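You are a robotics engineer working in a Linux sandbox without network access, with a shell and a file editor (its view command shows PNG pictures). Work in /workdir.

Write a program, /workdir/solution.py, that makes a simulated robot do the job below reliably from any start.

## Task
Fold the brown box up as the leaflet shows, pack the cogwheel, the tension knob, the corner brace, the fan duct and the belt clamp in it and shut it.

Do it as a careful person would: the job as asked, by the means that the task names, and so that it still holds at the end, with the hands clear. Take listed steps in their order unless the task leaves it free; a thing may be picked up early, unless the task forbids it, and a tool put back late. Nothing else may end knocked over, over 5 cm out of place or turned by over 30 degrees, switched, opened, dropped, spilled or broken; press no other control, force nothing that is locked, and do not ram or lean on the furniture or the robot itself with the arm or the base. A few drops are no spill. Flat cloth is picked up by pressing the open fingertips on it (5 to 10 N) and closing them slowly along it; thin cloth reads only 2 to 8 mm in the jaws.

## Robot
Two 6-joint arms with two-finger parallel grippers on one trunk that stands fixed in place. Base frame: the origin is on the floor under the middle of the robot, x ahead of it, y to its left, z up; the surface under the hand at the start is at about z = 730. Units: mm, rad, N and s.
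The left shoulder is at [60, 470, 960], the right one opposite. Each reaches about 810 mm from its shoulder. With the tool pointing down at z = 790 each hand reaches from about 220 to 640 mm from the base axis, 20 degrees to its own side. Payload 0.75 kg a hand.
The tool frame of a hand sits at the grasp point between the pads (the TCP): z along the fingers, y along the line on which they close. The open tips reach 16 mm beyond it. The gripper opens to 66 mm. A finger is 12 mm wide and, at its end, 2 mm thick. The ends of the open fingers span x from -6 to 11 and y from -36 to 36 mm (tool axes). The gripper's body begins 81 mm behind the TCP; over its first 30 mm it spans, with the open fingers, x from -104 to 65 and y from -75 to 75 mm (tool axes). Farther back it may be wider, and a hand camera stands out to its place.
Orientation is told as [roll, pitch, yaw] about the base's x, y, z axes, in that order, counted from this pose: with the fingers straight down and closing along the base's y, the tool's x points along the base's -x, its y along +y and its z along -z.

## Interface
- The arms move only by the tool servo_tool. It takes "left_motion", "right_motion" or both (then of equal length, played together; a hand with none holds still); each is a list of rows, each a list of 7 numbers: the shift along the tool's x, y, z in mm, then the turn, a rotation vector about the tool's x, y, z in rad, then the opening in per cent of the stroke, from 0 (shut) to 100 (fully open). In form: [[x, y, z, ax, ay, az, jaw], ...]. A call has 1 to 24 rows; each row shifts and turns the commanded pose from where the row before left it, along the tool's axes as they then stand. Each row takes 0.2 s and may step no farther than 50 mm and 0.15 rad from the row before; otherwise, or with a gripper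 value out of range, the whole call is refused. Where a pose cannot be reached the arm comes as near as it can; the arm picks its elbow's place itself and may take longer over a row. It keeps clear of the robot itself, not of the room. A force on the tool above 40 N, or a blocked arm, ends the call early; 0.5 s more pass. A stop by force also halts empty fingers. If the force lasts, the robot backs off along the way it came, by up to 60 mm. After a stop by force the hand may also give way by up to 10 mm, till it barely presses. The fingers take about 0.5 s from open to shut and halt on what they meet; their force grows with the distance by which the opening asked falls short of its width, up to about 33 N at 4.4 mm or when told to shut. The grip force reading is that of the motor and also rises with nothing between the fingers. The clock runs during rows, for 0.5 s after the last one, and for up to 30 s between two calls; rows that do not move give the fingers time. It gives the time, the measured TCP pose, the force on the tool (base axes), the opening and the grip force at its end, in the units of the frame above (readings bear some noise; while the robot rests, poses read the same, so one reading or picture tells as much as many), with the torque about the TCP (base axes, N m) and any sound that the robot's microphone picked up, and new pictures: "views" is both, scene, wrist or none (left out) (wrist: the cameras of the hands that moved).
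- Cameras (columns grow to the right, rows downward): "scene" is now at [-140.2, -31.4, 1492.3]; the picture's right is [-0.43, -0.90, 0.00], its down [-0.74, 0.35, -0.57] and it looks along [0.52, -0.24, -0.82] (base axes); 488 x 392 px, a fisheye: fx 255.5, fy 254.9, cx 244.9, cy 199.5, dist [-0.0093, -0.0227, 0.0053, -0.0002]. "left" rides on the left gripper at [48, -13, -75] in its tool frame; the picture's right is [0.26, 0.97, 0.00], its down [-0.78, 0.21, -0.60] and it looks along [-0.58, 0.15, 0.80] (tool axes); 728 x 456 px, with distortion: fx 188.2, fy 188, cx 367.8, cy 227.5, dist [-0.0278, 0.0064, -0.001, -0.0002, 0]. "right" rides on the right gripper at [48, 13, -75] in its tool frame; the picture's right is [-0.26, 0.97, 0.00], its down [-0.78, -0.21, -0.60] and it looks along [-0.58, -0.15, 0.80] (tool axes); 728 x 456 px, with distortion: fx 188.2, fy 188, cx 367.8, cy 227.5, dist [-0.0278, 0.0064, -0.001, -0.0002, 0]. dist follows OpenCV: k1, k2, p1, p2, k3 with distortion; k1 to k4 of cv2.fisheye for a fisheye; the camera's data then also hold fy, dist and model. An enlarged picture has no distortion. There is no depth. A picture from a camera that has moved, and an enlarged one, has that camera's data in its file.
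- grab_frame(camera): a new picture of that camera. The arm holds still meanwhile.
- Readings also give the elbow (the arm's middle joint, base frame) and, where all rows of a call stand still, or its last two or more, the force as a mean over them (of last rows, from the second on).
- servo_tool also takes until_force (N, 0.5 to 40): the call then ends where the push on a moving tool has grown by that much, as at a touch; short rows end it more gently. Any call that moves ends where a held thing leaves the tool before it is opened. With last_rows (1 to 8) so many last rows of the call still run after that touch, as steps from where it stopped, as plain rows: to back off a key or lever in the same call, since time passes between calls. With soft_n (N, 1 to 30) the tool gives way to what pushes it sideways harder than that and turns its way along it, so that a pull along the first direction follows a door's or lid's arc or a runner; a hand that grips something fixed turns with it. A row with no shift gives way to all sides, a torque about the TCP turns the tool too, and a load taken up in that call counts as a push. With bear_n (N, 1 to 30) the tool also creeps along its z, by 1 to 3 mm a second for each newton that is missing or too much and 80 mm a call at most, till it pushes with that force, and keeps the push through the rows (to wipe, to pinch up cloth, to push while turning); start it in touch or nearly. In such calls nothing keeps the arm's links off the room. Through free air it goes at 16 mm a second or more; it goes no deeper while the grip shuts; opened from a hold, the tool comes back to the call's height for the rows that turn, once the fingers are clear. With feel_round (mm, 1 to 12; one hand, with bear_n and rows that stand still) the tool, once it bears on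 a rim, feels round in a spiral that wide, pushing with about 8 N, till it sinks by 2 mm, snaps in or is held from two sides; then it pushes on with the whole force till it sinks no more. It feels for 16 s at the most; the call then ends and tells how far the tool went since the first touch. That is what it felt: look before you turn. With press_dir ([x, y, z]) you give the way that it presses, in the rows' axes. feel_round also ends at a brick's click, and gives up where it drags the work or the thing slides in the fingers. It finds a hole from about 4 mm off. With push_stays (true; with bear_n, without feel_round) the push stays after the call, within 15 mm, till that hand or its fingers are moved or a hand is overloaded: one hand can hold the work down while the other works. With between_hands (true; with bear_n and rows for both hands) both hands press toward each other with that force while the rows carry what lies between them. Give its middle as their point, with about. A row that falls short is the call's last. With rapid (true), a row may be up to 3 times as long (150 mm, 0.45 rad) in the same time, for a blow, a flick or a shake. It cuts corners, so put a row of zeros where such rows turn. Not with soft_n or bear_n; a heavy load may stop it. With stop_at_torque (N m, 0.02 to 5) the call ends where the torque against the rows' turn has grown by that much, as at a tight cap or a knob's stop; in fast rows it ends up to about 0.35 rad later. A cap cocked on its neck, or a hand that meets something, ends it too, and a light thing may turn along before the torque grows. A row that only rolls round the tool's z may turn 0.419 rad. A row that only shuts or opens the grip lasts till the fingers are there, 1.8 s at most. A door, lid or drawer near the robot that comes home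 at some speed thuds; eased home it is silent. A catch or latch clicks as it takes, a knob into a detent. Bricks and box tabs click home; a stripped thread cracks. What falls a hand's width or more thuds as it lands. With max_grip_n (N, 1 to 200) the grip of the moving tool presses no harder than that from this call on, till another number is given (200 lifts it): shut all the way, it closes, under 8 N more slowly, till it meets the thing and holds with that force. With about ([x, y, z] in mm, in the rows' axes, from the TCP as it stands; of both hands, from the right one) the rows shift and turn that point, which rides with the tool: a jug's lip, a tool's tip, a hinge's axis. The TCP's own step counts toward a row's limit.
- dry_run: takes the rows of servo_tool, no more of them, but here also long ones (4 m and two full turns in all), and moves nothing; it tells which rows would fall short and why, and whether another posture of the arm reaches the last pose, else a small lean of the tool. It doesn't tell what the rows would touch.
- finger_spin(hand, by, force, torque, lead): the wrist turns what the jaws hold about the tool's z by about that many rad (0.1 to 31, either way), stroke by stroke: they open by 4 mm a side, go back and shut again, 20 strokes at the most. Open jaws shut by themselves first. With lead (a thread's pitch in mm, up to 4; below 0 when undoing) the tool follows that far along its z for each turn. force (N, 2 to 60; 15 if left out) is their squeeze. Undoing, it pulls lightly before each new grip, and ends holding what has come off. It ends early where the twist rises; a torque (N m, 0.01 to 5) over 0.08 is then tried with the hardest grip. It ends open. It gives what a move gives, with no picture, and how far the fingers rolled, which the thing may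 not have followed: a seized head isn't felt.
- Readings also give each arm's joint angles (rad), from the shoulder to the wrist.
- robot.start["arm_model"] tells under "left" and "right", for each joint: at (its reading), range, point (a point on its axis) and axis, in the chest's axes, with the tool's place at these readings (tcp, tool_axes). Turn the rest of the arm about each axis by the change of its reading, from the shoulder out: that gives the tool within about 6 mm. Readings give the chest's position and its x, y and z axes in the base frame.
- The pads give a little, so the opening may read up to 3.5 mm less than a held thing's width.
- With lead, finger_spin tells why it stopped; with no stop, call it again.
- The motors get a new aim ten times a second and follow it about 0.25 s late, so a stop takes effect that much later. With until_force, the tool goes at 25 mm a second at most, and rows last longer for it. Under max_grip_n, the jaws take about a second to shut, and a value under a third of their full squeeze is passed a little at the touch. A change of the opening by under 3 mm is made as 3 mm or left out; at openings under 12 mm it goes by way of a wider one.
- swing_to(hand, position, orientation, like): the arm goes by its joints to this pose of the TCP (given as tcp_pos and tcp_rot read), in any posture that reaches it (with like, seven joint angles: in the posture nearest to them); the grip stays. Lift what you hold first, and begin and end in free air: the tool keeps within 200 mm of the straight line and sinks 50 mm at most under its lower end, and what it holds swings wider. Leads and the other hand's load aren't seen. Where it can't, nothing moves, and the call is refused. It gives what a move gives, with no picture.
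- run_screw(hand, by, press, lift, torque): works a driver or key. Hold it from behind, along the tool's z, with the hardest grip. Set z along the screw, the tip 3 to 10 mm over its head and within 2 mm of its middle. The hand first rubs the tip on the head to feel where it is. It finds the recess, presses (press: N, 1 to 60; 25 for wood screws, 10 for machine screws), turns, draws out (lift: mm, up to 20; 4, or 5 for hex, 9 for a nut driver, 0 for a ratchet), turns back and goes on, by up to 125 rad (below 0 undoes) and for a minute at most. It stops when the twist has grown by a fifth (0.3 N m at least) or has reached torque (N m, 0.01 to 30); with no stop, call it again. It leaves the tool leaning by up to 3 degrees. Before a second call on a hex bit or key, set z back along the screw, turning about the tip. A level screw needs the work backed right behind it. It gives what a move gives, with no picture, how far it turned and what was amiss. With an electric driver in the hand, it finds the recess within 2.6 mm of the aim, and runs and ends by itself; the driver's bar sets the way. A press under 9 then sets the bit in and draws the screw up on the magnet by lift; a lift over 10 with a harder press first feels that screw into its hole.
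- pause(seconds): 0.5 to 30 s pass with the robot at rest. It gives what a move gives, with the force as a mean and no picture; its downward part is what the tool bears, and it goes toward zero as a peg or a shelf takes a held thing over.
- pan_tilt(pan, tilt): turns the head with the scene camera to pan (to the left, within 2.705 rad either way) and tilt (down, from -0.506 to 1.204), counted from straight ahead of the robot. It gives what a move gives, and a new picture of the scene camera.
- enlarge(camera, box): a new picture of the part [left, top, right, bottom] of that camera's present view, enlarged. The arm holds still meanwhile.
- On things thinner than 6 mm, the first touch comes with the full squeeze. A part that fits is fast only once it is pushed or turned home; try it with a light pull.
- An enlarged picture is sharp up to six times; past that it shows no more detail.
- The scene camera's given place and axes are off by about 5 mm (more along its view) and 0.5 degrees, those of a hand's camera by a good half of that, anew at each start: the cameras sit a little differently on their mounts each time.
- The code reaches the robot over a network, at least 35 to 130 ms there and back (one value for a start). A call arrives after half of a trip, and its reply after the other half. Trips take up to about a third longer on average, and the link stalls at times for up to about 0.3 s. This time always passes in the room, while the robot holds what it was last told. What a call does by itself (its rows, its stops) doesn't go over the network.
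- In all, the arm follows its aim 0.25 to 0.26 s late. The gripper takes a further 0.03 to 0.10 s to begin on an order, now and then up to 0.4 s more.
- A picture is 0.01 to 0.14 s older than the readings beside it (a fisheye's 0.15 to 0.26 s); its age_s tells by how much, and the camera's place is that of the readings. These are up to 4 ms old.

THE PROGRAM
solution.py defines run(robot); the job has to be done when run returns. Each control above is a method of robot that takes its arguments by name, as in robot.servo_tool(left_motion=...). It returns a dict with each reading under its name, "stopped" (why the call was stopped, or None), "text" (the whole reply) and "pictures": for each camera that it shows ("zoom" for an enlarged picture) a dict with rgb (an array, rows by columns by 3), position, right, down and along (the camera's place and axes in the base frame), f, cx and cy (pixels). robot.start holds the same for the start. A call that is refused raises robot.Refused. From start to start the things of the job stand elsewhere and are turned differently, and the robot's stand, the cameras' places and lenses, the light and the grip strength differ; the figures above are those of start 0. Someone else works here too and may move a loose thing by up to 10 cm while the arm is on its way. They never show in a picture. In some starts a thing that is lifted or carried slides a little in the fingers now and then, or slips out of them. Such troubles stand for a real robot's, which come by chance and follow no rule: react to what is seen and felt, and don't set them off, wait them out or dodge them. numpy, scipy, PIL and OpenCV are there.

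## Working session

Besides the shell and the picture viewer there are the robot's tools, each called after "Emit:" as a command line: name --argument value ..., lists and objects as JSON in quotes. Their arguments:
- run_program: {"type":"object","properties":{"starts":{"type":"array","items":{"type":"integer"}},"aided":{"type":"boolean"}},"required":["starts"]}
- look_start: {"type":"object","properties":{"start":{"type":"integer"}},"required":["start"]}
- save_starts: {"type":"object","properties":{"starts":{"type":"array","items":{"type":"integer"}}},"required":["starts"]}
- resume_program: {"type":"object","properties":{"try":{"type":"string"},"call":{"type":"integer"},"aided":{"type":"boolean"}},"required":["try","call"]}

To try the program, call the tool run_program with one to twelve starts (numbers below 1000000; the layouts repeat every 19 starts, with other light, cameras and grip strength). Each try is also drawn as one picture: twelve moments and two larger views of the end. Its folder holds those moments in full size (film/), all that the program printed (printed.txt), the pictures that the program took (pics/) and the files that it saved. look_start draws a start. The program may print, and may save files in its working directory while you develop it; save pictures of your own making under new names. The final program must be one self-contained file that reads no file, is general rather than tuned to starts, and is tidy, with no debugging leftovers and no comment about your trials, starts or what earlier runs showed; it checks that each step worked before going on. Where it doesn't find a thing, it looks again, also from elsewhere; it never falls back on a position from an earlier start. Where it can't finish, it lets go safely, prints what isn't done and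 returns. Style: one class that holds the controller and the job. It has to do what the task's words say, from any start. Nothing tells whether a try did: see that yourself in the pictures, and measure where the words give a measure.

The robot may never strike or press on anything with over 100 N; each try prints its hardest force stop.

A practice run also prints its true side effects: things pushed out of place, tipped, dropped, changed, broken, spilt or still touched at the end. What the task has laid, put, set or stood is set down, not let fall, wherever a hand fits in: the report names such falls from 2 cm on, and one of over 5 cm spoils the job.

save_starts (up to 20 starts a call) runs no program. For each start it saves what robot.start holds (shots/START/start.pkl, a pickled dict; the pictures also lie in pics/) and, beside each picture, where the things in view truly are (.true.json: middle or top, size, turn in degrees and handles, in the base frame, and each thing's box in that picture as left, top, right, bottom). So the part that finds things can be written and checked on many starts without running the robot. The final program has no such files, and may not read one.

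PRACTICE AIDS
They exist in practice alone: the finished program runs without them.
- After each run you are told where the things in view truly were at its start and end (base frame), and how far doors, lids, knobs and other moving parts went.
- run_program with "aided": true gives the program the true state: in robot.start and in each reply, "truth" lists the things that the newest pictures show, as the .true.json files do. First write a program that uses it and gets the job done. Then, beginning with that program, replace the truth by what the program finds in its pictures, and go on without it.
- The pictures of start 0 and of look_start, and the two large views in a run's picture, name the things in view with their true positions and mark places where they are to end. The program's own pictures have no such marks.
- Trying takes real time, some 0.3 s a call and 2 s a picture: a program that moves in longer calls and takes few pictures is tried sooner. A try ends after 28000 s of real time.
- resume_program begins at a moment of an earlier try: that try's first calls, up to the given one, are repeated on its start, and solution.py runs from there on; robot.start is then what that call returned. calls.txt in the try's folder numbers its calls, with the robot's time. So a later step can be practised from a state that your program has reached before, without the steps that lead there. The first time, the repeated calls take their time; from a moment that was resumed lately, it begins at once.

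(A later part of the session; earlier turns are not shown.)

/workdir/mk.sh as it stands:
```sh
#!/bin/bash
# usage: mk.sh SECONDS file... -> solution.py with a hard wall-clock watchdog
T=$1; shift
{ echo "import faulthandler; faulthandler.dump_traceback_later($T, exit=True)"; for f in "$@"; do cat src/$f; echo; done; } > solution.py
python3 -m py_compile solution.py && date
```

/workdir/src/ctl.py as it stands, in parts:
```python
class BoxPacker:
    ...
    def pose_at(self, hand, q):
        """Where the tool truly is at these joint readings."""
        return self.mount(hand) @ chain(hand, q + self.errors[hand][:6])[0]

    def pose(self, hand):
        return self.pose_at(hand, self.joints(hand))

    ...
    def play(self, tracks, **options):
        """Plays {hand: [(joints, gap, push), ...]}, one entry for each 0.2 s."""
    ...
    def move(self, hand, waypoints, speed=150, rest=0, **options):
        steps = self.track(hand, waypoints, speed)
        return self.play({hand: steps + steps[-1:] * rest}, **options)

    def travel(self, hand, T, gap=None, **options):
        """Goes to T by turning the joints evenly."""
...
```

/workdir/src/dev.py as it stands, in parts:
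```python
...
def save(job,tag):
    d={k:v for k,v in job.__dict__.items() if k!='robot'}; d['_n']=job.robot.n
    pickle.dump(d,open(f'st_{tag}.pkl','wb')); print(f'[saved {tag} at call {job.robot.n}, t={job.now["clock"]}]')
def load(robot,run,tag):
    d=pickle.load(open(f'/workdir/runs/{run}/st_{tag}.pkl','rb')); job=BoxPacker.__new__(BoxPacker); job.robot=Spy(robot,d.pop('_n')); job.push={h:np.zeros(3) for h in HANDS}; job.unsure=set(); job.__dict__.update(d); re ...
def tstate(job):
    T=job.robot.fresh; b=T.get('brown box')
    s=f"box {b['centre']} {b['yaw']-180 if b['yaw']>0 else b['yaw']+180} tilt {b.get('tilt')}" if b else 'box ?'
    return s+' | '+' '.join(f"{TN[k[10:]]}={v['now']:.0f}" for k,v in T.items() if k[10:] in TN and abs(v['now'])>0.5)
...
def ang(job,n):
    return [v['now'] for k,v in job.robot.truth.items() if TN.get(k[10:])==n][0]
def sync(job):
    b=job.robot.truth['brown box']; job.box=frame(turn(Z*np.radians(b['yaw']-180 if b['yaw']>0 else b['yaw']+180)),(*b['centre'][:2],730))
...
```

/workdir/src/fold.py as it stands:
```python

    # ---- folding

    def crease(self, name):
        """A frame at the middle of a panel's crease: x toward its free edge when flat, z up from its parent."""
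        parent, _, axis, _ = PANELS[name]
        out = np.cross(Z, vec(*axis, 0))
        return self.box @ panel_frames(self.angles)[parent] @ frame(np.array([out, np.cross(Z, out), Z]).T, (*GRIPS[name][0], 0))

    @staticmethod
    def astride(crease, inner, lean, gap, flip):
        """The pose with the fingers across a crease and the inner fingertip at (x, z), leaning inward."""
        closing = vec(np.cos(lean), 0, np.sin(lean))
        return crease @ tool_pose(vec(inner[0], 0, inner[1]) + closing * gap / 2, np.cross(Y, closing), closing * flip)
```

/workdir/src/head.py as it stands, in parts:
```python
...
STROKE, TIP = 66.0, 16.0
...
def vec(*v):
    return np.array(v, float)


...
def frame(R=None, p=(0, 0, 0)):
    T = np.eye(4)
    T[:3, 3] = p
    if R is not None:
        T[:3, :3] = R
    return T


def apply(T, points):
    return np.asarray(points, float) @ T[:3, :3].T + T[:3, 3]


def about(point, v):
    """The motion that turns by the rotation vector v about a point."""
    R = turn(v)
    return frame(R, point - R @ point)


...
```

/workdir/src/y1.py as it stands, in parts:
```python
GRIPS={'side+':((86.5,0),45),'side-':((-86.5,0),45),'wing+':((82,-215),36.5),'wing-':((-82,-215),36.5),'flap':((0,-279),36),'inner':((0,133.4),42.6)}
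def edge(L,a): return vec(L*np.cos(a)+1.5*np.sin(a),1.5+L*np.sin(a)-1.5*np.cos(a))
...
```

```bash
cd /workdir; cat > pr <<'E'
#!/bin/bash
# print the newest run's output
cat $(ls -d /workdir/runs/*_start${1:-*} | tail -1)/printed.txt
E
chmod +x pr; ./pr | head -24
```

```text
26 sq: r tips [78.5 -3.5  3.7] [132.1  -3.3   1. ] w 53.6 gf 11.8 F [10.1  2.9 22.2] box [405.0, -144.0, 731.0] -11.0 tilt 0 | 
27 a36: r tips [78.7 -4.4  4.3] [117.6  -4.8  22.5] w 42.9 gf 0.0 F [11.6  9.3 23.4] box [401.0, -143.0, 731.0] -11.0 tilt 0 | side+=3
      => box [395.0, -143.0, 732.0] -11.0 tilt 0 | side+=3
32 sq: r tips [74.4 -2.6  4. ] [131.3  -2.7   1.4] w 57.0 gf 13.4 F [21.8 14.5 20.7] box [395.0, -143.0, 731.0] -11.0 tilt 0 | side+=3
   !! 33 servo_tool stopped in row 10 (right hand): the held thing left the tool; the commanded pose is now the measured one
33 a62: r tips [76.9 -3.1  6. ] [108.   -3.8  32.8] w 41.1 gf 0.0 F [-2.1 -3.5  0.8] box [384.0, -142.0, 732.0] -11.0 tilt 0 | side+=22
      => box [382.0, -141.0, 732.0] -11.0 tilt 0 | side+=22
37 down: r tips [80.  -1.   7.7] [135.9  -0.8   7.7] w 55.9 gf 0.1 F [2.5 2.1 2.7] box [382.0, -141.0, 732.0] -11.0 tilt 0 | side+=22
38 sc22: r tips [94.1  0.2  7.6] [126.7   0.2   7.7] w 32.6 gf 2.7 F [-12.3 -12.1   4.1] box [382.0, -141.0, 731.0] -10.0 tilt 0 | side+=26
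39 sc36: r tips [103.8   1.7  18.7] [121.2   1.7  18.7] w 17.4 gf 11.9 F [-4.4 -3.2 -2.9] box [384.0, -139.0, 732.0] -11.0 tilt 0 | side+=42
40 sc49: r tips [103.4   2.4  27.9] [112.3   2.4  27.9] w 8.9 gf 7.3 F [10.   9.8 -1.1] box [387.0, -139.0, 732.0] -11.0 tilt 0 | side+=61
41 sc63: r tips [100.1   2.1  32.3] [105.6   2.1  32.3] w 5.5 gf 9.4 F [10.4 10.4 -3.8] box [388.0, -139.0, 732.0] -11.0 tilt 0 | side+=72
42 sc76: r tips [93.8  1.  34.1] [96.   1.  34.1] w 2.2 gf 22.7 F [11.7 12.6 -3.3] box [389.0, -140.0, 732.0] -11.0 tilt 0 | side+=87
43 sc90: r tips [85.9  0.2 34.8] [88.1  0.2 34.8] w 2.2 gf 23.1 F [11.7 12.8 -3.7] box [381.0, -139.0, 732.0] -11.0 tilt 0 | side+=87
      released box [368.0, -138.0, 732.0] -10.0 tilt 0 | side+=44
49 sq: r tips [  -0.1 -271.3    4. ] [  -0.  -316.     1.1] w 44.8 gf 12.8 F [ -3.  -11.5  26.6] box [369.0, -138.0, 732.0] -10.0 tilt 0 | 
50 a36: r tips [  -0.7 -271.1    4.5] [  -1.  -302.5   17.4] w 34.0 gf 0.1 F [ -8.1 -12.9  23.5] box [374.0, -131.0, 732.0] -11.0 tilt 0 | flap=1
      => box [374.0, -127.0, 732.0] -11.0 tilt 0 | flap=1
55 sq: r tips [  -0.5 -269.4    4. ] [  -0.7 -316.7    1.1] w 47.4 gf 10.7 F [ -3.4 -12.3  21.3] box [374.0, -127.0, 732.0] -11.0 tilt 0 | flap=1
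56 a62: r tips [   0.  -266.7    4.7] [   0.1 -290.1   23.4] w 30.0 gf 0.1 F [ -8.3 -17.7  28.4] box [378.0, -116.0, 732.0] -11.0 tilt 0 | flap=5
   !! 57 servo_tool stopped in row 2 (right hand): the force on the tool passed its limit at 41 N (the readings are from after the stop); the commanded pose is now the measured one
      => box [378.0, -116.0, 732.0] -11.0 tilt 0 | flap=5
60 down: r tips [  -0.  -273.5    5.6] [  -0.  -323.1    5.5] w 49.6 gf 0.0 F [1.4 2.  5.4] box [378.0, -113.0, 732.0] -12.0 tilt 0 | flap=5
61 sc5: r tips [   2.  -304.5    5.8] [   2.  -310.8    5.8] w 6.3 gf 0.3 F [ 7.3  5.2 -6.2] box [378.0, -108.0, 732.0] -11.0 tilt 0 | flap=3
```

```bash
cd /workdir; cat > src/x9.py <<'E'
def probe(job,h,name,d,a0,angs,flip,squeeze=7,press=22,shove=4,dig=0,more=0):
    print('--',name,dict(d=d,squeeze=squeeze,press=press,shove=shove,dig=dig,more=more))
    C=job.crease(name); L=GRIPS[name][1]; inner=vec(-d,3)
    e=edge(L,a0)-inner; psi0=np.arctan2(-3-dig,e[0]); c=-e[0]*np.sin(psi0)+e[1]*np.cos(psi0)
    def P(a,extra=0,up=0):
        e=edge(L,a)-inner; n=np.hypot(*e); psi=np.arctan2(e[1],e[0])-np.arcsin(c/n); g=np.sqrt(n*n-c*c)+extra
        return job.astride(C,inner+(0,up),psi,g,flip),g
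    def sh(tag):
        sync(job); T=np.linalg.inv(job.crease(name))@job.pose(h); w=job.now[h+'_width']/2; i,o=apply(T,[0,-w*flip,TIP])[[0,2]],apply(T,[0,w*flip,TIP])[[0,2]]
        i,o=sorted([i,o],key=lambda p:p[0]); a=ang(job,name)
        print(f"  {tag} a={a:.1f} in {i} out {o} over {o[1]-edge(L,rad(a))[1]:.1f} w {2*w:.1f} gf {job.now[h+'_grip_force']} F {C[:3,:3].T@np.array(job.now[h+'_wrist_force'])} moved {(np.linalg.inv(C)@job.crease(name))[0,3]:.0f}")
    room=min(6,65.9-P(a0)[1]); F0=-Z*press; F=F0-C[:3,0]*shove
    job.travel(h,*P(a0,room,55)); job.move(h,[P(a0,room,8)],rest=1)
    job.move(h,[P(a0,room),(*P(a0,room),F0)],speed=30,rest=1)
    T,g=P(a0); job.move(h,[(T,g-squeeze,F)],speed=20,rest=1,**V); sh('sq')
    for k,a in enumerate(angs):
        if a is None: job.now=job.robot.pause(seconds=10); a=angs[k-1]
        a=rad(a); ok=job.move(h,[(P(a)[0],P(a)[1]-squeeze-more*k,F)],speed=20,**V); sh(f'{np.degrees(a):.0f}')
        if not ok: break
    T,g=P(a,8); job.move(h,[(T,min(g,66),F0*0.5),(T,min(g,66)),(P(a,8,50)[0],min(g,66))],speed=60,**V); print('      =>',tstate(job)); sync(job)
def run(robot):
    job=load(robot,'007_start18','cal'); h='right'
    probe(job,h,'side+',14,0,(6,12,18,None,24,30),-1,squeeze=7,dig=1)
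    probe(job,h,'flap',22,0,(6,12,18,24,30),-1,squeeze=8,more=2,dig=1)
    probe(job,h,'wing+',22,0,(6,12,18,24,30),-1,squeeze=5,dig=1,press=26)
    probe(job,h,'inner',16,0,(6,12,18,24,30),1,squeeze=7,dig=1)
E
./mk.sh 400 head.py ctl.py see.py fold.py dev.py y1.py x9.py
```

```text
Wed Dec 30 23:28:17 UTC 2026
```

Emit:
resume_program --try "007_start18" --call 22 --aided true

```text
start 18: the program crashed; ended at 111 s after 32 calls; force stops 0; side effects: none; picture: runs/024_start18/film.png
truly, at the start (base frame, mm): brown box middle [404.0, -144.0, 731.0], turned 170.0 degrees; cogwheel middle [613.0, 172.0, 738.0], turned -156.0 degrees; brown box inside top [404.0, -146.0, 733.0], turned 170.0 degrees; tension knob middle [462.0, 131.0, 738.0], turned 95.0 degrees; corner brace middle [564.0, 105.0, 739.0], turned -170.0 degrees; fan duct middle [473.0, 245.0, 738.0], turned 7.0 degrees; belt clamp middle [398.0, 122.0, 738.0], turned 79.0 degrees; brown box right side middle [297.0, -125.0, 731.0], turned to -0.0 degrees (shut 90.0, open 0.0); top bearing middle [375.0, 360.0, 735.0], turned -90.0 degrees; bed spacer middle [440.0, 375.0, 738.0], turned -90.0 degrees; hand knob middle [315.0, 360.0, 739.0], turned -90.0 degrees; brown box right front ear middle [316.0, -20.0, 731.0], turned to -0.0 degrees (shut 90.0, open 0.0); brown box front wall middle [423.0, -42.0, 731.0], turned to -0.0 degrees (shut 90.0, open 0.0); brown box right back ear middle [278.0, -227.0, 731.0], turned to 0.0 degrees (shut 90.0, open 0.0); brown box wall top middle [427.0, -16.0, 731.0], turned to -0.0 degrees (shut 90.0, open 0.0); brown box back wall middle [386.0, -247.0, 731.0], turned to -0.0 degrees (shut 90.0, open 0.0)
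truly, at the end (base frame, mm): brown box middle [394.0, -134.0, 732.0], turned 169.0 degrees; cogwheel middle [613.0, 172.0, 738.0], turned -156.0 degrees; brown box inside top [394.0, -135.0, 733.0], turned 169.0 degrees; tension knob middle [462.0, 131.0, 738.0], turned 95.0 degrees; corner brace middle [564.0, 105.0, 739.0], turned -170.0 degrees; fan duct middle [473.0, 245.0, 738.0], turned 7.0 degrees; belt clamp middle [398.0, 122.0, 738.0], turned 79.0 degrees; brown box left lid wing middle [451.0, -355.0, 732.0], turned to 1.1 degrees (shut 90.0, open 0.0); brown box lid middle [354.0, -333.0, 731.0], turned to 0.0 degrees (shut 90.0, open 0.0); brown box left back ear middle [480.0, -257.0, 732.0], turned to 0.0 degrees (shut 90.0, open 0.0); brown box lid flap middle [336.0, -426.0, 732.0], turned to 0.7 degrees (shut 90.0, open 0.0); brown box back wall middle [374.0, -236.0, 732.0], turned to -0.0 degrees (shut 90.0, open 0.0); brown box right lid wing middle [256.0, -316.0, 732.0], turned to 0.1 degrees (shut 90.0, open 0.0); brown box left side middle [501.0, -155.0, 732.0], turned to 0.4 degrees (shut 90.0, open 0.0); stepper driver middle [385.0, -585.0, 742.0], turned -81.0 degrees; brown box right back ear middle [267.0, -214.0, 732.0], turned to 0.0 degrees (shut 90.0, open 0.0)
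truly, parts that move: brown box right side turns from 90 (shut) to 0 (open) degrees: -0 at the start, -0 to -0 on the way, -0 at the end; brown box right front ear turns from 90 (shut) to 0 (open) degrees: -0 at the start, -0 to -0 on the way, -0 at the end; brown box front wall turns from 90 (shut) to 0 (open) degrees: -0 at the start, -0 to -0 on the way, 0 at the end; brown box right back ear turns from 90 (shut) to 0 (open) degrees: 0 at the start, 0 to 0 on the way, 0 at the end; brown box wall top turns from 90 (shut) to 0 (open) degrees: -0 at the start, -0 to -0 on the way, 0 at the end; brown box back wall turns from 90 (shut) to 0 (open) degrees: -0 at the start, -0 to -0 on the way, -0 at the end; brown box lid flap turns from 90 (shut) to 0 (open) degrees: 0 at the start, 0 to 0.7 on the way, 0.7 at the end; brown box lid turns from 90 (shut) to 0 (open) degrees: -0 at the start, -0 to -0 on the way, 0 at the end
er 12.3 w 49.6 gf 0.1 F [12.8  7.2 23.1] moved -4
  24 a=0.4 in [-7.6  4.3] out [40.6 16. ] over 15.6 w 49.6 gf 0.0 F [16.2 11.1 23.9] moved -4
  30 a=0.4 in [-7.   4.4] out [40.1 20. ] over 19.7 w 49.6 gf 0.0 F [14.2 11.1 23.5] moved -4
      => box [397.0, -144.0, 732.0] -11.0 tilt 0 | 
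-- flap {'d': 22, 'squeeze': 8, 'press': 22, 'shove': 4, 'dig': 1, 'more': 2}
  sq a=0.0 in [-10.9   4.4] out [42.3  1.3] over 1.3 w 53.3 gf 7.3 F [18.  -1.9 25.5] moved 0
  6 a=0.7 in [-10.6   3.8] out [37.9  3.4] over 3.0 w 48.5 gf 0.1 F [11.5 -6.8 20. ] moved -2
  12 a=0.7 in [-10.3   4.1] out [37.7  6.8] over 6.4 w 48.1 gf 0.1 F [10.7 -6.8 20.3] moved -3
  18 a=0.7 in [-10.4   4.1] out [33.   9.1] over 8.6 w 43.7 gf 0.0 F [ 9.1 -6.9 20.3] moved -3
  24 a=0.7 in [-10.6   4.2] out [32.  11.9] over 11.5 w 43.3 gf 0.0 F [10.7 -7.  19.7] moved -3
  30 a=0.7 in [-10.1   4. ] out [26.9 13.1] over 12.6 w 38.1 gf 0.0 F [ 9.5 -7.6 19.2] moved -3
      => box [399.0, -135.0, 732.0] -11.0 tilt 0 | flap=1
-- wing+ {'d': 22, 'squeeze': 5, 'press': 26, 'shove': 4, 'dig': 1, 'more': 0}
  sq a=0.1 in [-14.8   3.6] out [41.   0.8] over 0.7 w 55.9 gf 5.1 F [24.5  4.7 22.3] moved 0
  6 a=1.2 in [-16.3   3.7] out [35.5  2.9] over 2.1 w 51.8 gf 0.0 F [21.5  5.3 24.1] moved -2
  12 a=1.1 in [-16.6   3.7] out [34.1  6.1] over 5.4 w 50.7 gf 0.1 F [22.   5.6 24.7] moved -2
  18 a=1.1 in [-16.6   4.1] out [33.4  9.8] over 9.1 w 50.3 gf 0.1 F [22.6  7.3 24.7] moved -2
  24 a=1.1 in [-16.2   4.5] out [32.6 13.3] over 12.6 w 49.6 gf 0.1 F [21.8  7.  24.6] moved -2
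  30 a=1.1 in [-16.5   4.2] out [30.5 15.9] over 15.2 w 48.5 gf 0.0 F [19.3  8.5 25.8] moved -2
      => box [394.0, -134.0, 732.0] -11.0 tilt 0 | wing+=1 flap=1
-- inner {'d': 16, 'squeeze': 7, 'press': 22, 'shove': 4, 'dig': 1, 'more': 0}
Traceback (most recent call last):
  File "solution.py", line 633, in run
    probe(job,h,'inner',16,0,(6,12,18,24,30),1,squeeze=7,dig=1)
    ~~~~~^^^^^^^^^^^^^^^^^^^^^^^^^^^^^^^^^^^^^^^^^^^^^^^^^^^^^^
  File "solution.py", line 620, in probe
    job.travel(h,*P(a0,room,55)); job.move(h,[P(a0,room,8)],rest=1)
    ~~~~~~~~~~^^^^^^^^^^^^^^^^^^
  File "solution.py", line 330, in travel
    raise Unfinished(f"the {hand} arm does not reach")
<run_path>.Unfinished: the right arm does not reach
```

```bash
cd /workdir; ./pr | head -20
```

```text
-- side+ {'d': 14, 'squeeze': 7, 'press': 22, 'shove': 4, 'dig': 1, 'more': 0}
  sq a=0.0 in [-6.6  3.4] out [47.7  0.6] over 0.6 w 54.4 gf 4.8 F [13.8  7.2 19.7] moved -0
  6 a=3.4 in [-7.8  4.3] out [44.4  4.5] over 1.8 w 52.2 gf 0.1 F [21.5 12.7 21.9] moved -2
  12 a=6.3 in [-6.8  3.8] out [45.2  8. ] over 3.1 w 52.2 gf 0.0 F [20.4 12.3 22.3] moved -3
  18 a=0.4 in [-7.2  4.5] out [41.8 12.3] over 12.0 w 49.6 gf 0.0 F [19.  12.8 22. ] moved -3
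  18 a=0.4 in [-7.2  4.6] out [41.7 12.6] over 12.3 w 49.6 gf 0.1 F [12.8  7.2 23.1] moved -4
  24 a=0.4 in [-7.6  4.3] out [40.6 16. ] over 15.6 w 49.6 gf 0.0 F [16.2 11.1 23.9] moved -4
  30 a=0.4 in [-7.   4.4] out [40.1 20. ] over 19.7 w 49.6 gf 0.0 F [14.2 11.1 23.5] moved -4
      => box [397.0, -144.0, 732.0] -11.0 tilt 0 | 
-- flap {'d': 22, 'squeeze': 8, 'press': 22, 'shove': 4, 'dig': 1, 'more': 2}
  sq a=0.0 in [-10.9   4.4] out [42.3  1.3] over 1.3 w 53.3 gf 7.3 F [18.  -1.9 25.5] moved 0
  6 a=0.7 in [-10.6   3.8] out [37.9  3.4] over 3.0 w 48.5 gf 0.1 F [11.5 -6.8 20. ] moved -2
  12 a=0.7 in [-10.3   4.1] out [37.7  6.8] over 6.4 w 48.1 gf 0.1 F [10.7 -6.8 20.3] moved -3
  18 a=0.7 in [-10.4   4.1] out [33.   9.1] over 8.6 w 43.7 gf 0.0 F [ 9.1 -6.9 20.3] moved -3
  24 a=0.7 in [-10.6   4.2] out [32.  11.9] over 11.5 w 43.3 gf 0.0 F [10.7 -7.  19.7] moved -3
  30 a=0.7 in [-10.1   4. ] out [26.9 13.1] over 12.6 w 38.1 gf 0.0 F [ 9.5 -7.6 19.2] moved -3
      => box [399.0, -135.0, 732.0] -11.0 tilt 0 | flap=1
-- wing+ {'d': 22, 'squeeze': 5, 'press': 26, 'shove': 4, 'dig': 1, 'more': 0}
  sq a=0.1 in [-14.8   3.6] out [41.   0.8] over 0.7 w 55.9 gf 5.1 F [24.5  4.7 22.3] moved 0
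  6 a=1.2 in [-16.3   3.7] out [35.5  2.9] over 2.1 w 51.8 gf 0.0 F [21.5  5.3 24.1] moved -2
```

```bash
cd /workdir; cat > src/x9.py <<'E'
def probe(job,h,name,d,a0,angs,flip,grip=10,press=24,shove=3):
    print('--',name,dict(d=d,grip=grip,press=press,shove=shove))
    C0=job.crease(name); C=C0@frame(p=(-3,0,0)); L=GRIPS[name][1]; inner=vec(-d,3)
    e=edge(L,a0)-inner; psi0=np.arctan2(-3,e[0]); c=-e[0]*np.sin(psi0)+e[1]*np.cos(psi0)
    def P(a,extra=0,up=0):
        e=edge(L,a)-inner; n=np.hypot(*e); psi=np.arctan2(e[1],e[0])-np.arcsin(c/n); g=np.sqrt(n*n-c*c)+extra
        return job.astride(C,inner+(0,up),psi,g,flip),g
    def sh(tag):
        sync(job); T=np.linalg.inv(job.crease(name))@job.pose(h); w=job.now[h+'_width']/2; i,o=apply(T,[0,-w*flip,TIP])[[0,2]],apply(T,[0,w*flip,TIP])[[0,2]]
        i,o=sorted([i,o],key=lambda p:p[0]); a=ang(job,name)
        print(f"  {tag} a={a:.1f} in {i} out {o} over {o[1]-edge(L,rad(a))[1]:.1f} w {2*w:.1f} gf {job.now[h+'_grip_force']} F {C[:3,:3].T@np.array(job.now[h+'_wrist_force'])} moved {(np.linalg.inv(C0)@job.crease(name))[0,3]:.0f}")
    F0=-Z*press; F=F0-C[:3,0]*shove; T,g=P(a0)
    H=lambda out,up: C@frame(p=(out,0,up))@about(vec(g-d,0,0),Y*0.05)@np.linalg.inv(C)@T
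    job.travel(h,H(10,55),g); job.move(h,[(H(10,6),g)],rest=1)
    job.move(h,[(H(10,0),g,-Z*3),(H(0,0),g,-Z*3-C[:3,0]*2)],speed=25,rest=1,**V); sh('push')
    job.move(h,[(T,g,F0)],speed=25,rest=1,**V); sh('press')
    job.play({h:[(job.aim[h],0,F)]*4},max_grip_n=grip,**V); sh('sq')
    for k,a in enumerate(angs):
        if a is None: job.now=job.robot.pause(seconds=10); a=angs[k-1]
        a=rad(a); ok=job.move(h,[(P(a)[0],0,F)],speed=20,**V); sh(f'{np.degrees(a):.0f}')
        if not ok or job.now[h+'_width']<25: break
    g=min(66,job.now[h+'_width']+8); T=job.pose_at(h,job.aim[h]); job.play({h:[(job.aim[h],g,job.push[h]/2),(job.aim[h],g,0*F)]},max_grip_n=200)
    job.move(h,[(frame(p=(0,0,50))@T,g)],speed=60,**V); print('      =>',tstate(job)); sync(job)
def run(robot):
    job=load(robot,'007_start18','cal'); h='right'
    probe(job,h,'side+',14,0,(6,12,18,None,24,30,40),-1,grip=10)
    probe(job,h,'flap',18,0,(6,12,18,24,30,40),-1,grip=13)
    probe(job,h,'wing+',18,0,(6,12,18,24,30,40),-1,grip=8)
E
./mk.sh 400 head.py ctl.py see.py fold.py dev.py y1.py x9.py
```

```text
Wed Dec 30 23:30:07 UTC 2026
```

Emit:
resume_program --try "007_start18" --call 22 --aided true

```text
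start 18: the program ran to its end; ended at 127 s after 42 calls; force stops 1, the hardest at 47 N; side effects: none; picture: runs/025_start18/film.png
truly, at the start (base frame, mm): brown box middle [404.0, -144.0, 731.0], turned 170.0 degrees; cogwheel middle [613.0, 172.0, 738.0], turned -156.0 degrees; brown box inside top [404.0, -146.0, 733.0], turned 170.0 degrees; tension knob middle [462.0, 131.0, 738.0], turned 95.0 degrees; corner brace middle [564.0, 105.0, 739.0], turned -170.0 degrees; fan duct middle [473.0, 245.0, 738.0], turned 7.0 degrees; belt clamp middle [398.0, 122.0, 738.0], turned 79.0 degrees; brown box right side middle [297.0, -125.0, 731.0], turned to -0.0 degrees (shut 90.0, open 0.0); top bearing middle [375.0, 360.0, 735.0], turned -90.0 degrees; bed spacer middle [440.0, 375.0, 738.0], turned -90.0 degrees; hand knob middle [315.0, 360.0, 739.0], turned -90.0 degrees; brown box right front ear middle [316.0, -20.0, 731.0], turned to -0.0 degrees (shut 90.0, open 0.0); brown box front wall middle [423.0, -42.0, 731.0], turned to -0.0 degrees (shut 90.0, open 0.0); brown box right back ear middle [278.0, -227.0, 731.0], turned to 0.0 degrees (shut 90.0, open 0.0); brown box wall top middle [427.0, -16.0, 731.0], turned to -0.0 degrees (shut 90.0, open 0.0); brown box back wall middle [386.0, -247.0, 731.0], turned to -0.0 degrees (shut 90.0, open 0.0)
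truly, at the end (base frame, mm): brown box middle [397.0, -138.0, 732.0], turned 169.0 degrees; cogwheel middle [613.0, 172.0, 738.0], turned -156.0 degrees; brown box inside top [397.0, -140.0, 733.0], turned 169.0 degrees; tension knob middle [462.0, 131.0, 738.0], turned 95.0 degrees; corner brace middle [564.0, 105.0, 739.0], turned -170.0 degrees; fan duct middle [473.0, 245.0, 738.0], turned 7.0 degrees; belt clamp middle [398.0, 122.0, 738.0], turned 79.0 degrees; brown box left lid wing middle [456.0, -360.0, 736.0], turned to 13.9 degrees (shut 90.0, open 0.0); brown box lid middle [359.0, -338.0, 731.0], turned to 0.0 degrees (shut 90.0, open 0.0); brown box left back ear middle [484.0, -261.0, 737.0], turned to 0.0 degrees (shut 90.0, open 0.0); brown box lid flap middle [341.0, -431.0, 736.0], turned to 13.3 degrees (shut 90.0, open 0.0); brown box back wall middle [378.0, -241.0, 732.0], turned to -0.0 degrees (shut 90.0, open 0.0); brown box right lid wing middle [261.0, -322.0, 732.0], turned to 0.1 degrees (shut 90.0, open 0.0); brown box left side middle [504.0, -159.0, 737.0], turned to 14.2 degrees (shut 90.0, open 0.0); brown box right back ear middle [271.0, -220.0, 732.0], turned to 0.0 degrees (shut 90.0, open 0.0); stepper driver middle [385.0, -585.0, 742.0], turned -81.0 degrees
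truly, parts that move: brown box right side turns from 90 (shut) to 0 (open) degrees: -0 at the start, -0 to -0 on the way, 0 at the end; brown box right front ear turns from 90 (shut) to 0 (open) degrees: -0 at the start, -0 to -0 on the way, -0 at the end; brown box front wall turns from 90 (shut) to 0 (open) degrees: -0 at the start, -0 to -0 on the way, 0 at the end; brown box right back ear turns from 90 (shut) to 0 (open) degrees: 0 at the start, 0 to 0 on the way, 0 at the end; brown box wall top turns from 90 (shut) to 0 (open) degrees: -0 at the start, -0 to -0 on the way, -0 at the end; brown box back wall turns from 90 (shut) to 0 (open) degrees: -0 at the start, -0.1 to -0 on the way, -0 at the end; brown box lid flap turns from 90 (shut) to 0 (open) degrees: 0 at the start, 0 to 36.5 on the way, 13.3 at the end; brown box lid turns from 90 (shut) to 0 (open) degrees: -0 at the start, -0 to -0 on the way, 0 at the end
in [-12.2   4. ] out [42.1 18.2] over 1.1 w 56.2 gf 8.8 F [12.8  8.8 26.5] moved -6
  30 a=28.6 in [-11.8   4.7] out [40.9 23.5] over 1.8 w 55.9 gf 8.8 F [14.  10.6 28.6] moved -6
  40 a=38.5 in [-12.    4.6] out [36.2 29.7] over 1.3 w 54.4 gf 8.3 F [ 9.2  8.2 29.3] moved -6
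      => box [399.0, -144.0, 732.0] -10.0 tilt 0 | side+=14
-- flap {'d': 18, 'grip': 13, 'press': 24, 'shove': 3}
  push a=-0.0 in [-18.1   7.3] out [36.7  1.7] over 1.7 w 55.1 gf 1.7 F [ 7.4 -9.2  9.5] moved -2
  press a=-0.0 in [-15.1   4.4] out [38.4  1.3] over 1.3 w 53.6 gf 0.0 F [-0.3 -0.1 18.3] moved -5
  sq a=0.2 in [-14.9   4.2] out [36.4  1.4] over 1.3 w 51.4 gf 11.0 F [ 6.4 -4.4 22.5] moved -4
  6 a=5.5 in [-14.5   4. ] out [36.6  4.5] over 1.0 w 51.1 gf 13.4 F [ 7.2 -3.  22.1] moved -4
  12 a=11.0 in [-14.4   4. ] out [36.6  8. ] over 1.1 w 51.1 gf 12.4 F [ 8.3 -5.4 20.3] moved -4
  18 a=16.5 in [-14.4   4.4] out [35.7 11.8] over 1.5 w 50.7 gf 11.3 F [ 9.6 -6.3 22. ] moved -4
  24 a=22.2 in [-14.3   4.5] out [34.5 15.2] over 1.5 w 50.0 gf 13.6 F [11.7 -7.4 24.4] moved -4
  30 a=27.3 in [-14.7   4.4] out [32.9 18.1] over 1.4 w 49.6 gf 12.3 F [12.6 -9.1 27.7] moved -4
  40 a=36.5 in [-14.3   4.1] out [30.4 22.8] over 1.1 w 48.5 gf 12.6 F [14.8 -9.7 30. ] moved -4
   !! 49 servo_tool stopped in row 2 (right hand): the force on the tool passed its limit at 47 N (the readings are from after the stop); the commanded pose is now the measured one
      => box [400.0, -139.0, 732.0] -10.0 tilt 0 | flap=13
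-- wing+ {'d': 18, 'grip': 8, 'press': 24, 'shove': 3}
  push a=0.1 in [-17.1   7.6] out [36.5  1.7] over 1.6 w 54.0 gf 0.8 F [12.5  3.3 -2. ] moved -5
  press a=0.1 in [-15.    4.3] out [37.4  1.4] over 1.3 w 52.5 gf 0.0 F [ 5.8  1.7 26.9] moved -5
  sq a=0.1 in [-13.8   3.8] out [37.2  1.1] over 1.0 w 51.1 gf 7.0 F [13.8  3.9 25.6] moved -5
  6 a=5.0 in [-14.2   3.7] out [36.5  4.1] over 0.9 w 50.7 gf 6.0 F [18.8  4.  23.4] moved -5
  12 a=10.7 in [-13.6   4.2] out [36.5  8.2] over 1.4 w 50.3 gf 7.1 F [21.4  4.9 23.8] moved -5
  18 a=15.9 in [-13.7   4. ] out [35.8 11.2] over 1.1 w 50.0 gf 6.8 F [20.5  5.1 23.7] moved -6
  24 a=22.1 in [-13.7   4.2] out [34.7 15.1] over 1.3 w 49.6 gf 6.7 F [18.2  7.1 23. ] moved -6
  30 a=27.8 in [-13.5   4.5] out [33.2 18.5] over 1.3 w 48.8 gf 6.7 F [15.6  7.2 23.2] moved -6
  40 a=37.2 in [-14.1   4.5] out [29.6 23.8] over 1.4 w 47.7 gf 6.6 F [ 5.6 -0.3 22.4] moved -7
      => box [397.0, -138.0, 732.0] -11.0 tilt 0 | wing+=14 flap=13 side+=14
```

```bash
cd /workdir; ./pr | head -20
```

```text
-- side+ {'d': 14, 'grip': 10, 'press': 24, 'shove': 3}
  push a=-0.0 in [-13.8   8.3] out [45.5  2.4] over 2.4 w 59.6 gf 1.2 F [17.2 11.5  0.2] moved -3
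  press a=0.0 in [-12.    4.3] out [46.4  1.6] over 1.6 w 58.5 gf 0.0 F [13.  11.8 26.2] moved -3
  sq a=-0.0 in [-11.8   4.3] out [45.8  1.7] over 1.7 w 57.7 gf 9.0 F [11.2  5.9 23.9] moved -3
  6 a=4.9 in [-12.8   4.1] out [44.9  5.2] over 1.3 w 57.7 gf 8.5 F [21.2 15.1 24.6] moved -3
  12 a=11.2 in [-12.9   3.8] out [44.2  9.6] over 0.9 w 57.4 gf 8.9 F [20.1 14.9 24.2] moved -3
  18 a=16.5 in [-12.4   5. ] out [43.7 15.3] over 2.5 w 57.0 gf 9.0 F [19.4 16.4 21.9] moved -4
  18 a=16.5 in [-12.5   4.3] out [43.6 14.5] over 1.6 w 57.0 gf 8.8 F [13.7  9.  23.5] moved -6
  24 a=22.1 in [-12.2   4. ] out [42.1 18.2] over 1.1 w 56.2 gf 8.8 F [12.8  8.8 26.5] moved -6
  30 a=28.6 in [-11.8   4.7] out [40.9 23.5] over 1.8 w 55.9 gf 8.8 F [14.  10.6 28.6] moved -6
  40 a=38.5 in [-12.    4.6] out [36.2 29.7] over 1.3 w 54.4 gf 8.3 F [ 9.2  8.2 29.3] moved -6
      => box [399.0, -144.0, 732.0] -10.0 tilt 0 | side+=14
-- flap {'d': 18, 'grip': 13, 'press': 24, 'shove': 3}
  push a=-0.0 in [-18.1   7.3] out [36.7  1.7] over 1.7 w 55.1 gf 1.7 F [ 7.4 -9.2  9.5] moved -2
  press a=-0.0 in [-15.1   4.4] out [38.4  1.3] over 1.3 w 53.6 gf 0.0 F [-0.3 -0.1 18.3] moved -5
  sq a=0.2 in [-14.9   4.2] out [36.4  1.4] over 1.3 w 51.4 gf 11.0 F [ 6.4 -4.4 22.5] moved -4
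  6 a=5.5 in [-14.5   4. ] out [36.6  4.5] over 1.0 w 51.1 gf 13.4 F [ 7.2 -3.  22.1] moved -4
  12 a=11.0 in [-14.4   4. ] out [36.6  8. ] over 1.1 w 51.1 gf 12.4 F [ 8.3 -5.4 20.3] moved -4
  18 a=16.5 in [-14.4   4.4] out [35.7 11.8] over 1.5 w 50.7 gf 11.3 F [ 9.6 -6.3 22. ] moved -4
  24 a=22.2 in [-14.3   4.5] out [34.5 15.2] over 1.5 w 50.0 gf 13.6 F [11.7 -7.4 24.4] moved -4
```

```bash
cd /workdir
cat > src/y1.py <<'E'
GRIPS={'side+':((86.5,0),45),'side-':((-86.5,0),45),'wing+':((82,-215),36.5),'wing-':((-82,-215),36.5),'flap':((0,-279),36),'inner':((0,133.4),42.6)}
def edge(L,a): return vec(L*np.cos(a)+1.5*np.sin(a),1.5+L*np.sin(a)-1.5*np.cos(a))
def sh(job,h,name,tag,C0=None):
    sync(job); T=np.linalg.inv(job.crease(name))@job.pose(h); w=job.now[h+'_width']/2
    i,o=sorted([apply(T,[0,k*w,TIP])[[0,2]] for k in (1,-1)],key=lambda p:p[0]); a=ang(job,name)
    print(f"  {job.robot.n} {tag} a={a:.1f} in {i} out {o} w {2*w:.1f} gf {job.now[h+'_grip_force']} F {job.crease(name)[:3,:3].T@np.array(job.now[h+'_wrist_force'])}",tstate(job).split('|')[0])
def lever(job,h,name,d,a0,a1,flip,grip=10,press=20,shove=2):
    C=job.crease(name)@frame(p=(-3,0,0)); L=GRIPS[name][1]; inner=vec(-d,3)
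    e=edge(L,a0)-inner; psi0=np.arctan2(-3,e[0]); c=-e[0]*np.sin(psi0)+e[1]*np.cos(psi0)
    def P(a,extra=0,up=0):
        e=edge(L,a)-inner; n=np.hypot(*e); psi=np.arctan2(e[1],e[0])-np.arcsin(c/n); g=np.sqrt(n*n-c*c)+extra
        return job.astride(C,inner+(0,up),psi,g,flip),g
    F=-Z*press-C[:3,0]*shove; T,g=P(a0)
    H=lambda out,up: C@frame(p=(out,0,up))@about(vec(g-d,0,0),Y*0.05)@np.linalg.inv(C)@T
    job.travel(h,H(10,55),g); job.move(h,[(H(10,6),g)],rest=1)
    job.move(h,[(H(10,0),g,-Z*4),(H(0,0),g,-Z*4-C[:3,0]*2),(T,g,-Z*press)],speed=25,rest=1)
    job.play({h:[(job.aim[h],0,F)]*3},max_grip_n=grip)
    job.move(h,[(P(a)[0],0,F) for a in np.linspace(a0,a1,9)[1:]],speed=30,**V); sh(job,h,name,'lev')
    T,g=P(a1,8); job.gap[h]=g; job.move(h,[(P(a1,4)[0],g,F/3),(P(a1,8,4)[0],g),(P(a1,8,50)[0],g)],speed=80,max_grip_n=200,**V); print('      =>',tstate(job)); sync(job)
def scoop(job,h,name,a0,flip,h0=4.5,sq=6):
    C=job.crease(name); L=GRIPS[name][1]; p=edge(L,a0)[1]-h0
    def P(a):
        e=edge(L,a); hh=e[1]-p; u=(hh-1.5)/np.tan(a)-1.5/np.sin(a); g=e[0]-u
        return job.astride(C,(u,hh),0,g,flip),g
    g0=edge(L,a0)[0]+14; u0=P(a0)[1]-edge(L,a0)[0]
    job.travel(h,job.astride(C,(-u0-7,60),0,g0+u0,flip),g0+u0); job.move(h,[(job.astride(C,(-u0-7,h0+2*(u0<-8)),0,g0+u0,flip),g0+u0)],speed=80,rest=1,**V); sh(job,h,name,'down')
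    job.move(h,[(P(a)[0],max(P(a)[1]-sq,0)) for a in np.linspace(a0,rad(90),8)],speed=25,rest=1,**V); sh(job,h,name,'scooped')
    return C,L-p
def held(job,C,r,a,flip,gap=3): 
    m=vec(r*np.cos(a),1.5+r*np.sin(a))+gap/2*vec(-np.sin(a),np.cos(a))
    return job.astride(C,m,a-np.pi/2,gap,flip)
def release(job,h,gap=40,up=45):
    job.move(h,[(job.pose_at(h,job.aim[h]),gap)]); job.move(h,[(frame(p=(0,0,up))@job.pose_at(h,job.aim[h]),gap)],**V); print('      released',tstate(job)); sync(job)
E
cat > src/x9.py <<'E'
def run(robot):
    job=load(robot,'007_start18','cal'); h='right'; n='side+'; flip=-1
    lever(job,h,n,16,0,rad(63),flip)
    for hold in (0,20,40,90):
        a0=rad(ang(job,n)); C,r=scoop(job,h,n,a0,flip,h0=max(4.5,edge(45,a0)[1]-18))
        job.move(h,[(held(job,C,r,rad(a),flip),0) for a in (100,110,120,130,138)],speed=40,rest=1,**V); sh(job,h,n,'over')
        for k in range(hold//30): job.now=job.robot.pause(seconds=30)
        if hold%30: job.now=job.robot.pause(seconds=hold%30)
        job.move(h,[(held(job,C,r,rad(a),flip),0) for a in (120,105,90)],speed=60); release(job,h,30,30)
    save(job,'side')
E
./mk.sh 500 head.py ctl.py see.py fold.py dev.py y1.py x9.py
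```

```text
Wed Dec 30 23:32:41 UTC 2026
```

Emit:
resume_program --try "007_start18" --call 22 --aided true

```text
start 18: the program ran to its end; ended at 272 s after 40 calls; force stops 0; side effects: none; picture: runs/026_start18/film.png
truly, at the start (base frame, mm): brown box middle [404.0, -144.0, 731.0], turned 170.0 degrees; cogwheel middle [613.0, 172.0, 738.0], turned -156.0 degrees; brown box inside top [404.0, -146.0, 733.0], turned 170.0 degrees; tension knob middle [462.0, 131.0, 738.0], turned 95.0 degrees; corner brace middle [564.0, 105.0, 739.0], turned -170.0 degrees; fan duct middle [473.0, 245.0, 738.0], turned 7.0 degrees; belt clamp middle [398.0, 122.0, 738.0], turned 79.0 degrees; brown box right side middle [297.0, -125.0, 731.0], turned to -0.0 degrees (shut 90.0, open 0.0); top bearing middle [375.0, 360.0, 735.0], turned -90.0 degrees; bed spacer middle [440.0, 375.0, 738.0], turned -90.0 degrees; hand knob middle [315.0, 360.0, 739.0], turned -90.0 degrees; brown box right front ear middle [316.0, -20.0, 731.0], turned to -0.0 degrees (shut 90.0, open 0.0); brown box front wall middle [423.0, -42.0, 731.0], turned to -0.0 degrees (shut 90.0, open 0.0); brown box right back ear middle [278.0, -227.0, 731.0], turned to 0.0 degrees (shut 90.0, open 0.0); brown box wall top middle [427.0, -16.0, 731.0], turned to -0.0 degrees (shut 90.0, open 0.0); brown box back wall middle [386.0, -247.0, 731.0], turned to -0.0 degrees (shut 90.0, open 0.0)
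truly, at the end (base frame, mm): brown box middle [391.0, -145.0, 732.0], turned 169.0 degrees; cogwheel middle [613.0, 172.0, 738.0], turned -156.0 degrees; brown box inside top [390.0, -147.0, 733.0], turned 169.0 degrees; tension knob middle [462.0, 131.0, 738.0], turned 95.0 degrees; corner brace middle [564.0, 105.0, 739.0], turned -170.0 degrees; fan duct middle [473.0, 245.0, 738.0], turned 7.0 degrees; belt clamp middle [398.0, 122.0, 738.0], turned 79.0 degrees; brown box left side middle [479.0, -162.0, 754.0], turned to 81.7 degrees (shut 90.0, open 0.0); brown box left front ear middle [500.0, -58.0, 754.0], turned to -1.1 degrees (shut 90.0, open 0.0); brown box left back ear middle [459.0, -264.0, 754.0], turned to -1.1 degrees (shut 90.0, open 0.0); brown box front wall middle [411.0, -43.0, 732.0], turned to 0.5 degrees (shut 90.0, open 0.0); brown box back wall middle [370.0, -247.0, 732.0], turned to -0.1 degrees (shut 90.0, open 0.0); brown box wall top middle [416.0, -17.0, 732.0], turned to 0.0 degrees (shut 90.0, open 0.0); brown box inner wall middle [421.0, 8.0, 732.0], turned to 0.0 degrees (shut 90.0, open 0.0); box leaflet middle [692.0, -150.0, 863.0], turned -88.0 degrees; brown box right side middle [284.0, -124.0, 732.0], turned to 0.3 degrees (shut 90.0, open 0.0)
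truly, parts that move: brown box right side turns from 90 (shut) to 0 (open) degrees: -0 at the start, -0 to 0.3 on the way, 0.3 at the end; brown box right front ear turns from 90 (shut) to 0 (open) degrees: -0 at the start, -0 to -0 on the way, -0 at the end; brown box front wall turns from 90 (shut) to 0 (open) degrees: -0 at the start, -0 to 0.5 on the way, 0.5 at the end; brown box right back ear turns from 90 (shut) to 0 (open) degrees: 0 at the start, 0 to 0.6 on the way, 0.6 at the end; brown box wall top turns from 90 (shut) to 0 (open) degrees: -0 at the start, -0 to -0 on the way, 0 at the end; brown box back wall turns from 90 (shut) to 0 (open) degrees: -0 at the start, -0.4 to 0.6 on the way, -0.1 at the end; brown box lid flap turns from 90 (shut) to 0 (open) degrees: 0 at the start, 0 to 0 on the way, 0 at the end; brown box lid turns from 90 (shut) to 0 (open) degrees: -0 at the start, -0 to -0 on the way, -0 at the end
  27 lev a=23.5 in [-9.4  5.5] out [16.7 30.7] w 36.3 gf 0.3 F [ 8.5  3.7 15.8] box [400.0, -144.0, 731.0] -11.0 tilt 0 
      => box [396.0, -143.0, 732.0] -11.0 tilt 0 | side+=24
  30 down a=23.5 in [-3.9  6.5] out [48.6  6.5] w 52.5 gf 0.1 F [3.8 4.7 3.6] box [396.0, -143.0, 732.0] -11.0 tilt 0 
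  31 scooped a=83.1 in [ 3.3 33.6] out [ 6.3 33.6] w 3.0 gf 15.5 F [13.2 13.5 -3.8] box [392.0, -140.0, 732.0] -11.0 tilt 0 
  32 over a=135.3 in [-22.1  23.6] out [-20.7  25.2] w 2.2 gf 14.5 F [2.8 2.4 4.4] box [395.0, -140.0, 731.0] -12.0 tilt 0 
      released box [392.0, -143.0, 732.0] -11.0 tilt 0 | side+=69 front ear+=-1 back ear+=-1
  37 down a=69.4 in [-2.  24.8] out [22.1 24.7] w 24.1 gf 0.0 F [-0.5  0.1  2.4] box [392.0, -143.0, 732.0] -11.0 tilt 0 
  38 scooped a=88.6 in [-0.2 28.4] out [ 1.7 28.4] w 1.9 gf 22.9 F [13.1 13.  -4.9] box [392.0, -141.0, 733.0] -11.0 tilt 1 
  39 over a=135.6 in [-16.   18.7] out [-14.6  20.3] w 2.2 gf 22.9 F [2.1 3.9 2.8] box [388.0, -140.0, 733.0] -11.0 tilt 1 
      released box [392.0, -143.0, 732.0] -11.0 tilt 0 | side+=81 back ear+=-1 front ear+=-1
  45 down a=81.4 in [-6.3 28.4] out [13.7 28.4] w 20.0 gf 0.0 F [3.2 4.  4. ] box [392.0, -143.0, 732.0] -11.0 tilt 0 
  46 scooped a=88.7 in [ 0.1 29.2] out [ 2.  29.2] w 1.9 gf 23.0 F [12.8 12.1 -4.9] box [391.0, -141.0, 733.0] -11.0 tilt 1 
  47 over a=135.7 in [-17.8  18.8] out [-16.3  20.5] w 2.2 gf 22.7 F [0.9 2.3 3.9] box [389.0, -139.0, 732.0] -11.0 tilt 0 
      released box [391.0, -143.0, 732.0] -11.0 tilt 0 | side+=82 back ear+=-1 front ear+=-1
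  54 down a=81.6 in [-5.8 27.4] out [14.2 27.3] w 20.0 gf 0.0 F [3.  2.9 3.8] box [391.0, -143.0, 732.0] -11.0 tilt 0 
  55 scooped a=88.9 in [-0.9 27.9] out [ 1.  27.9] w 1.9 gf 22.8 F [13.9 13.1 -5.5] box [390.0, -143.0, 732.0] -11.0 tilt 0 
  56 over a=135.8 in [-18.1  19.3] out [-16.6  21. ] w 2.2 gf 23.6 F [1.2 2.9 3.7] box [388.0, -141.0, 732.0] -11.0 tilt 0 
      released box [391.0, -145.0, 732.0] -11.0 tilt 0 | side+=82 front ear+=-1 back ear+=-1
[saved side at call 62, t=271.7]
```

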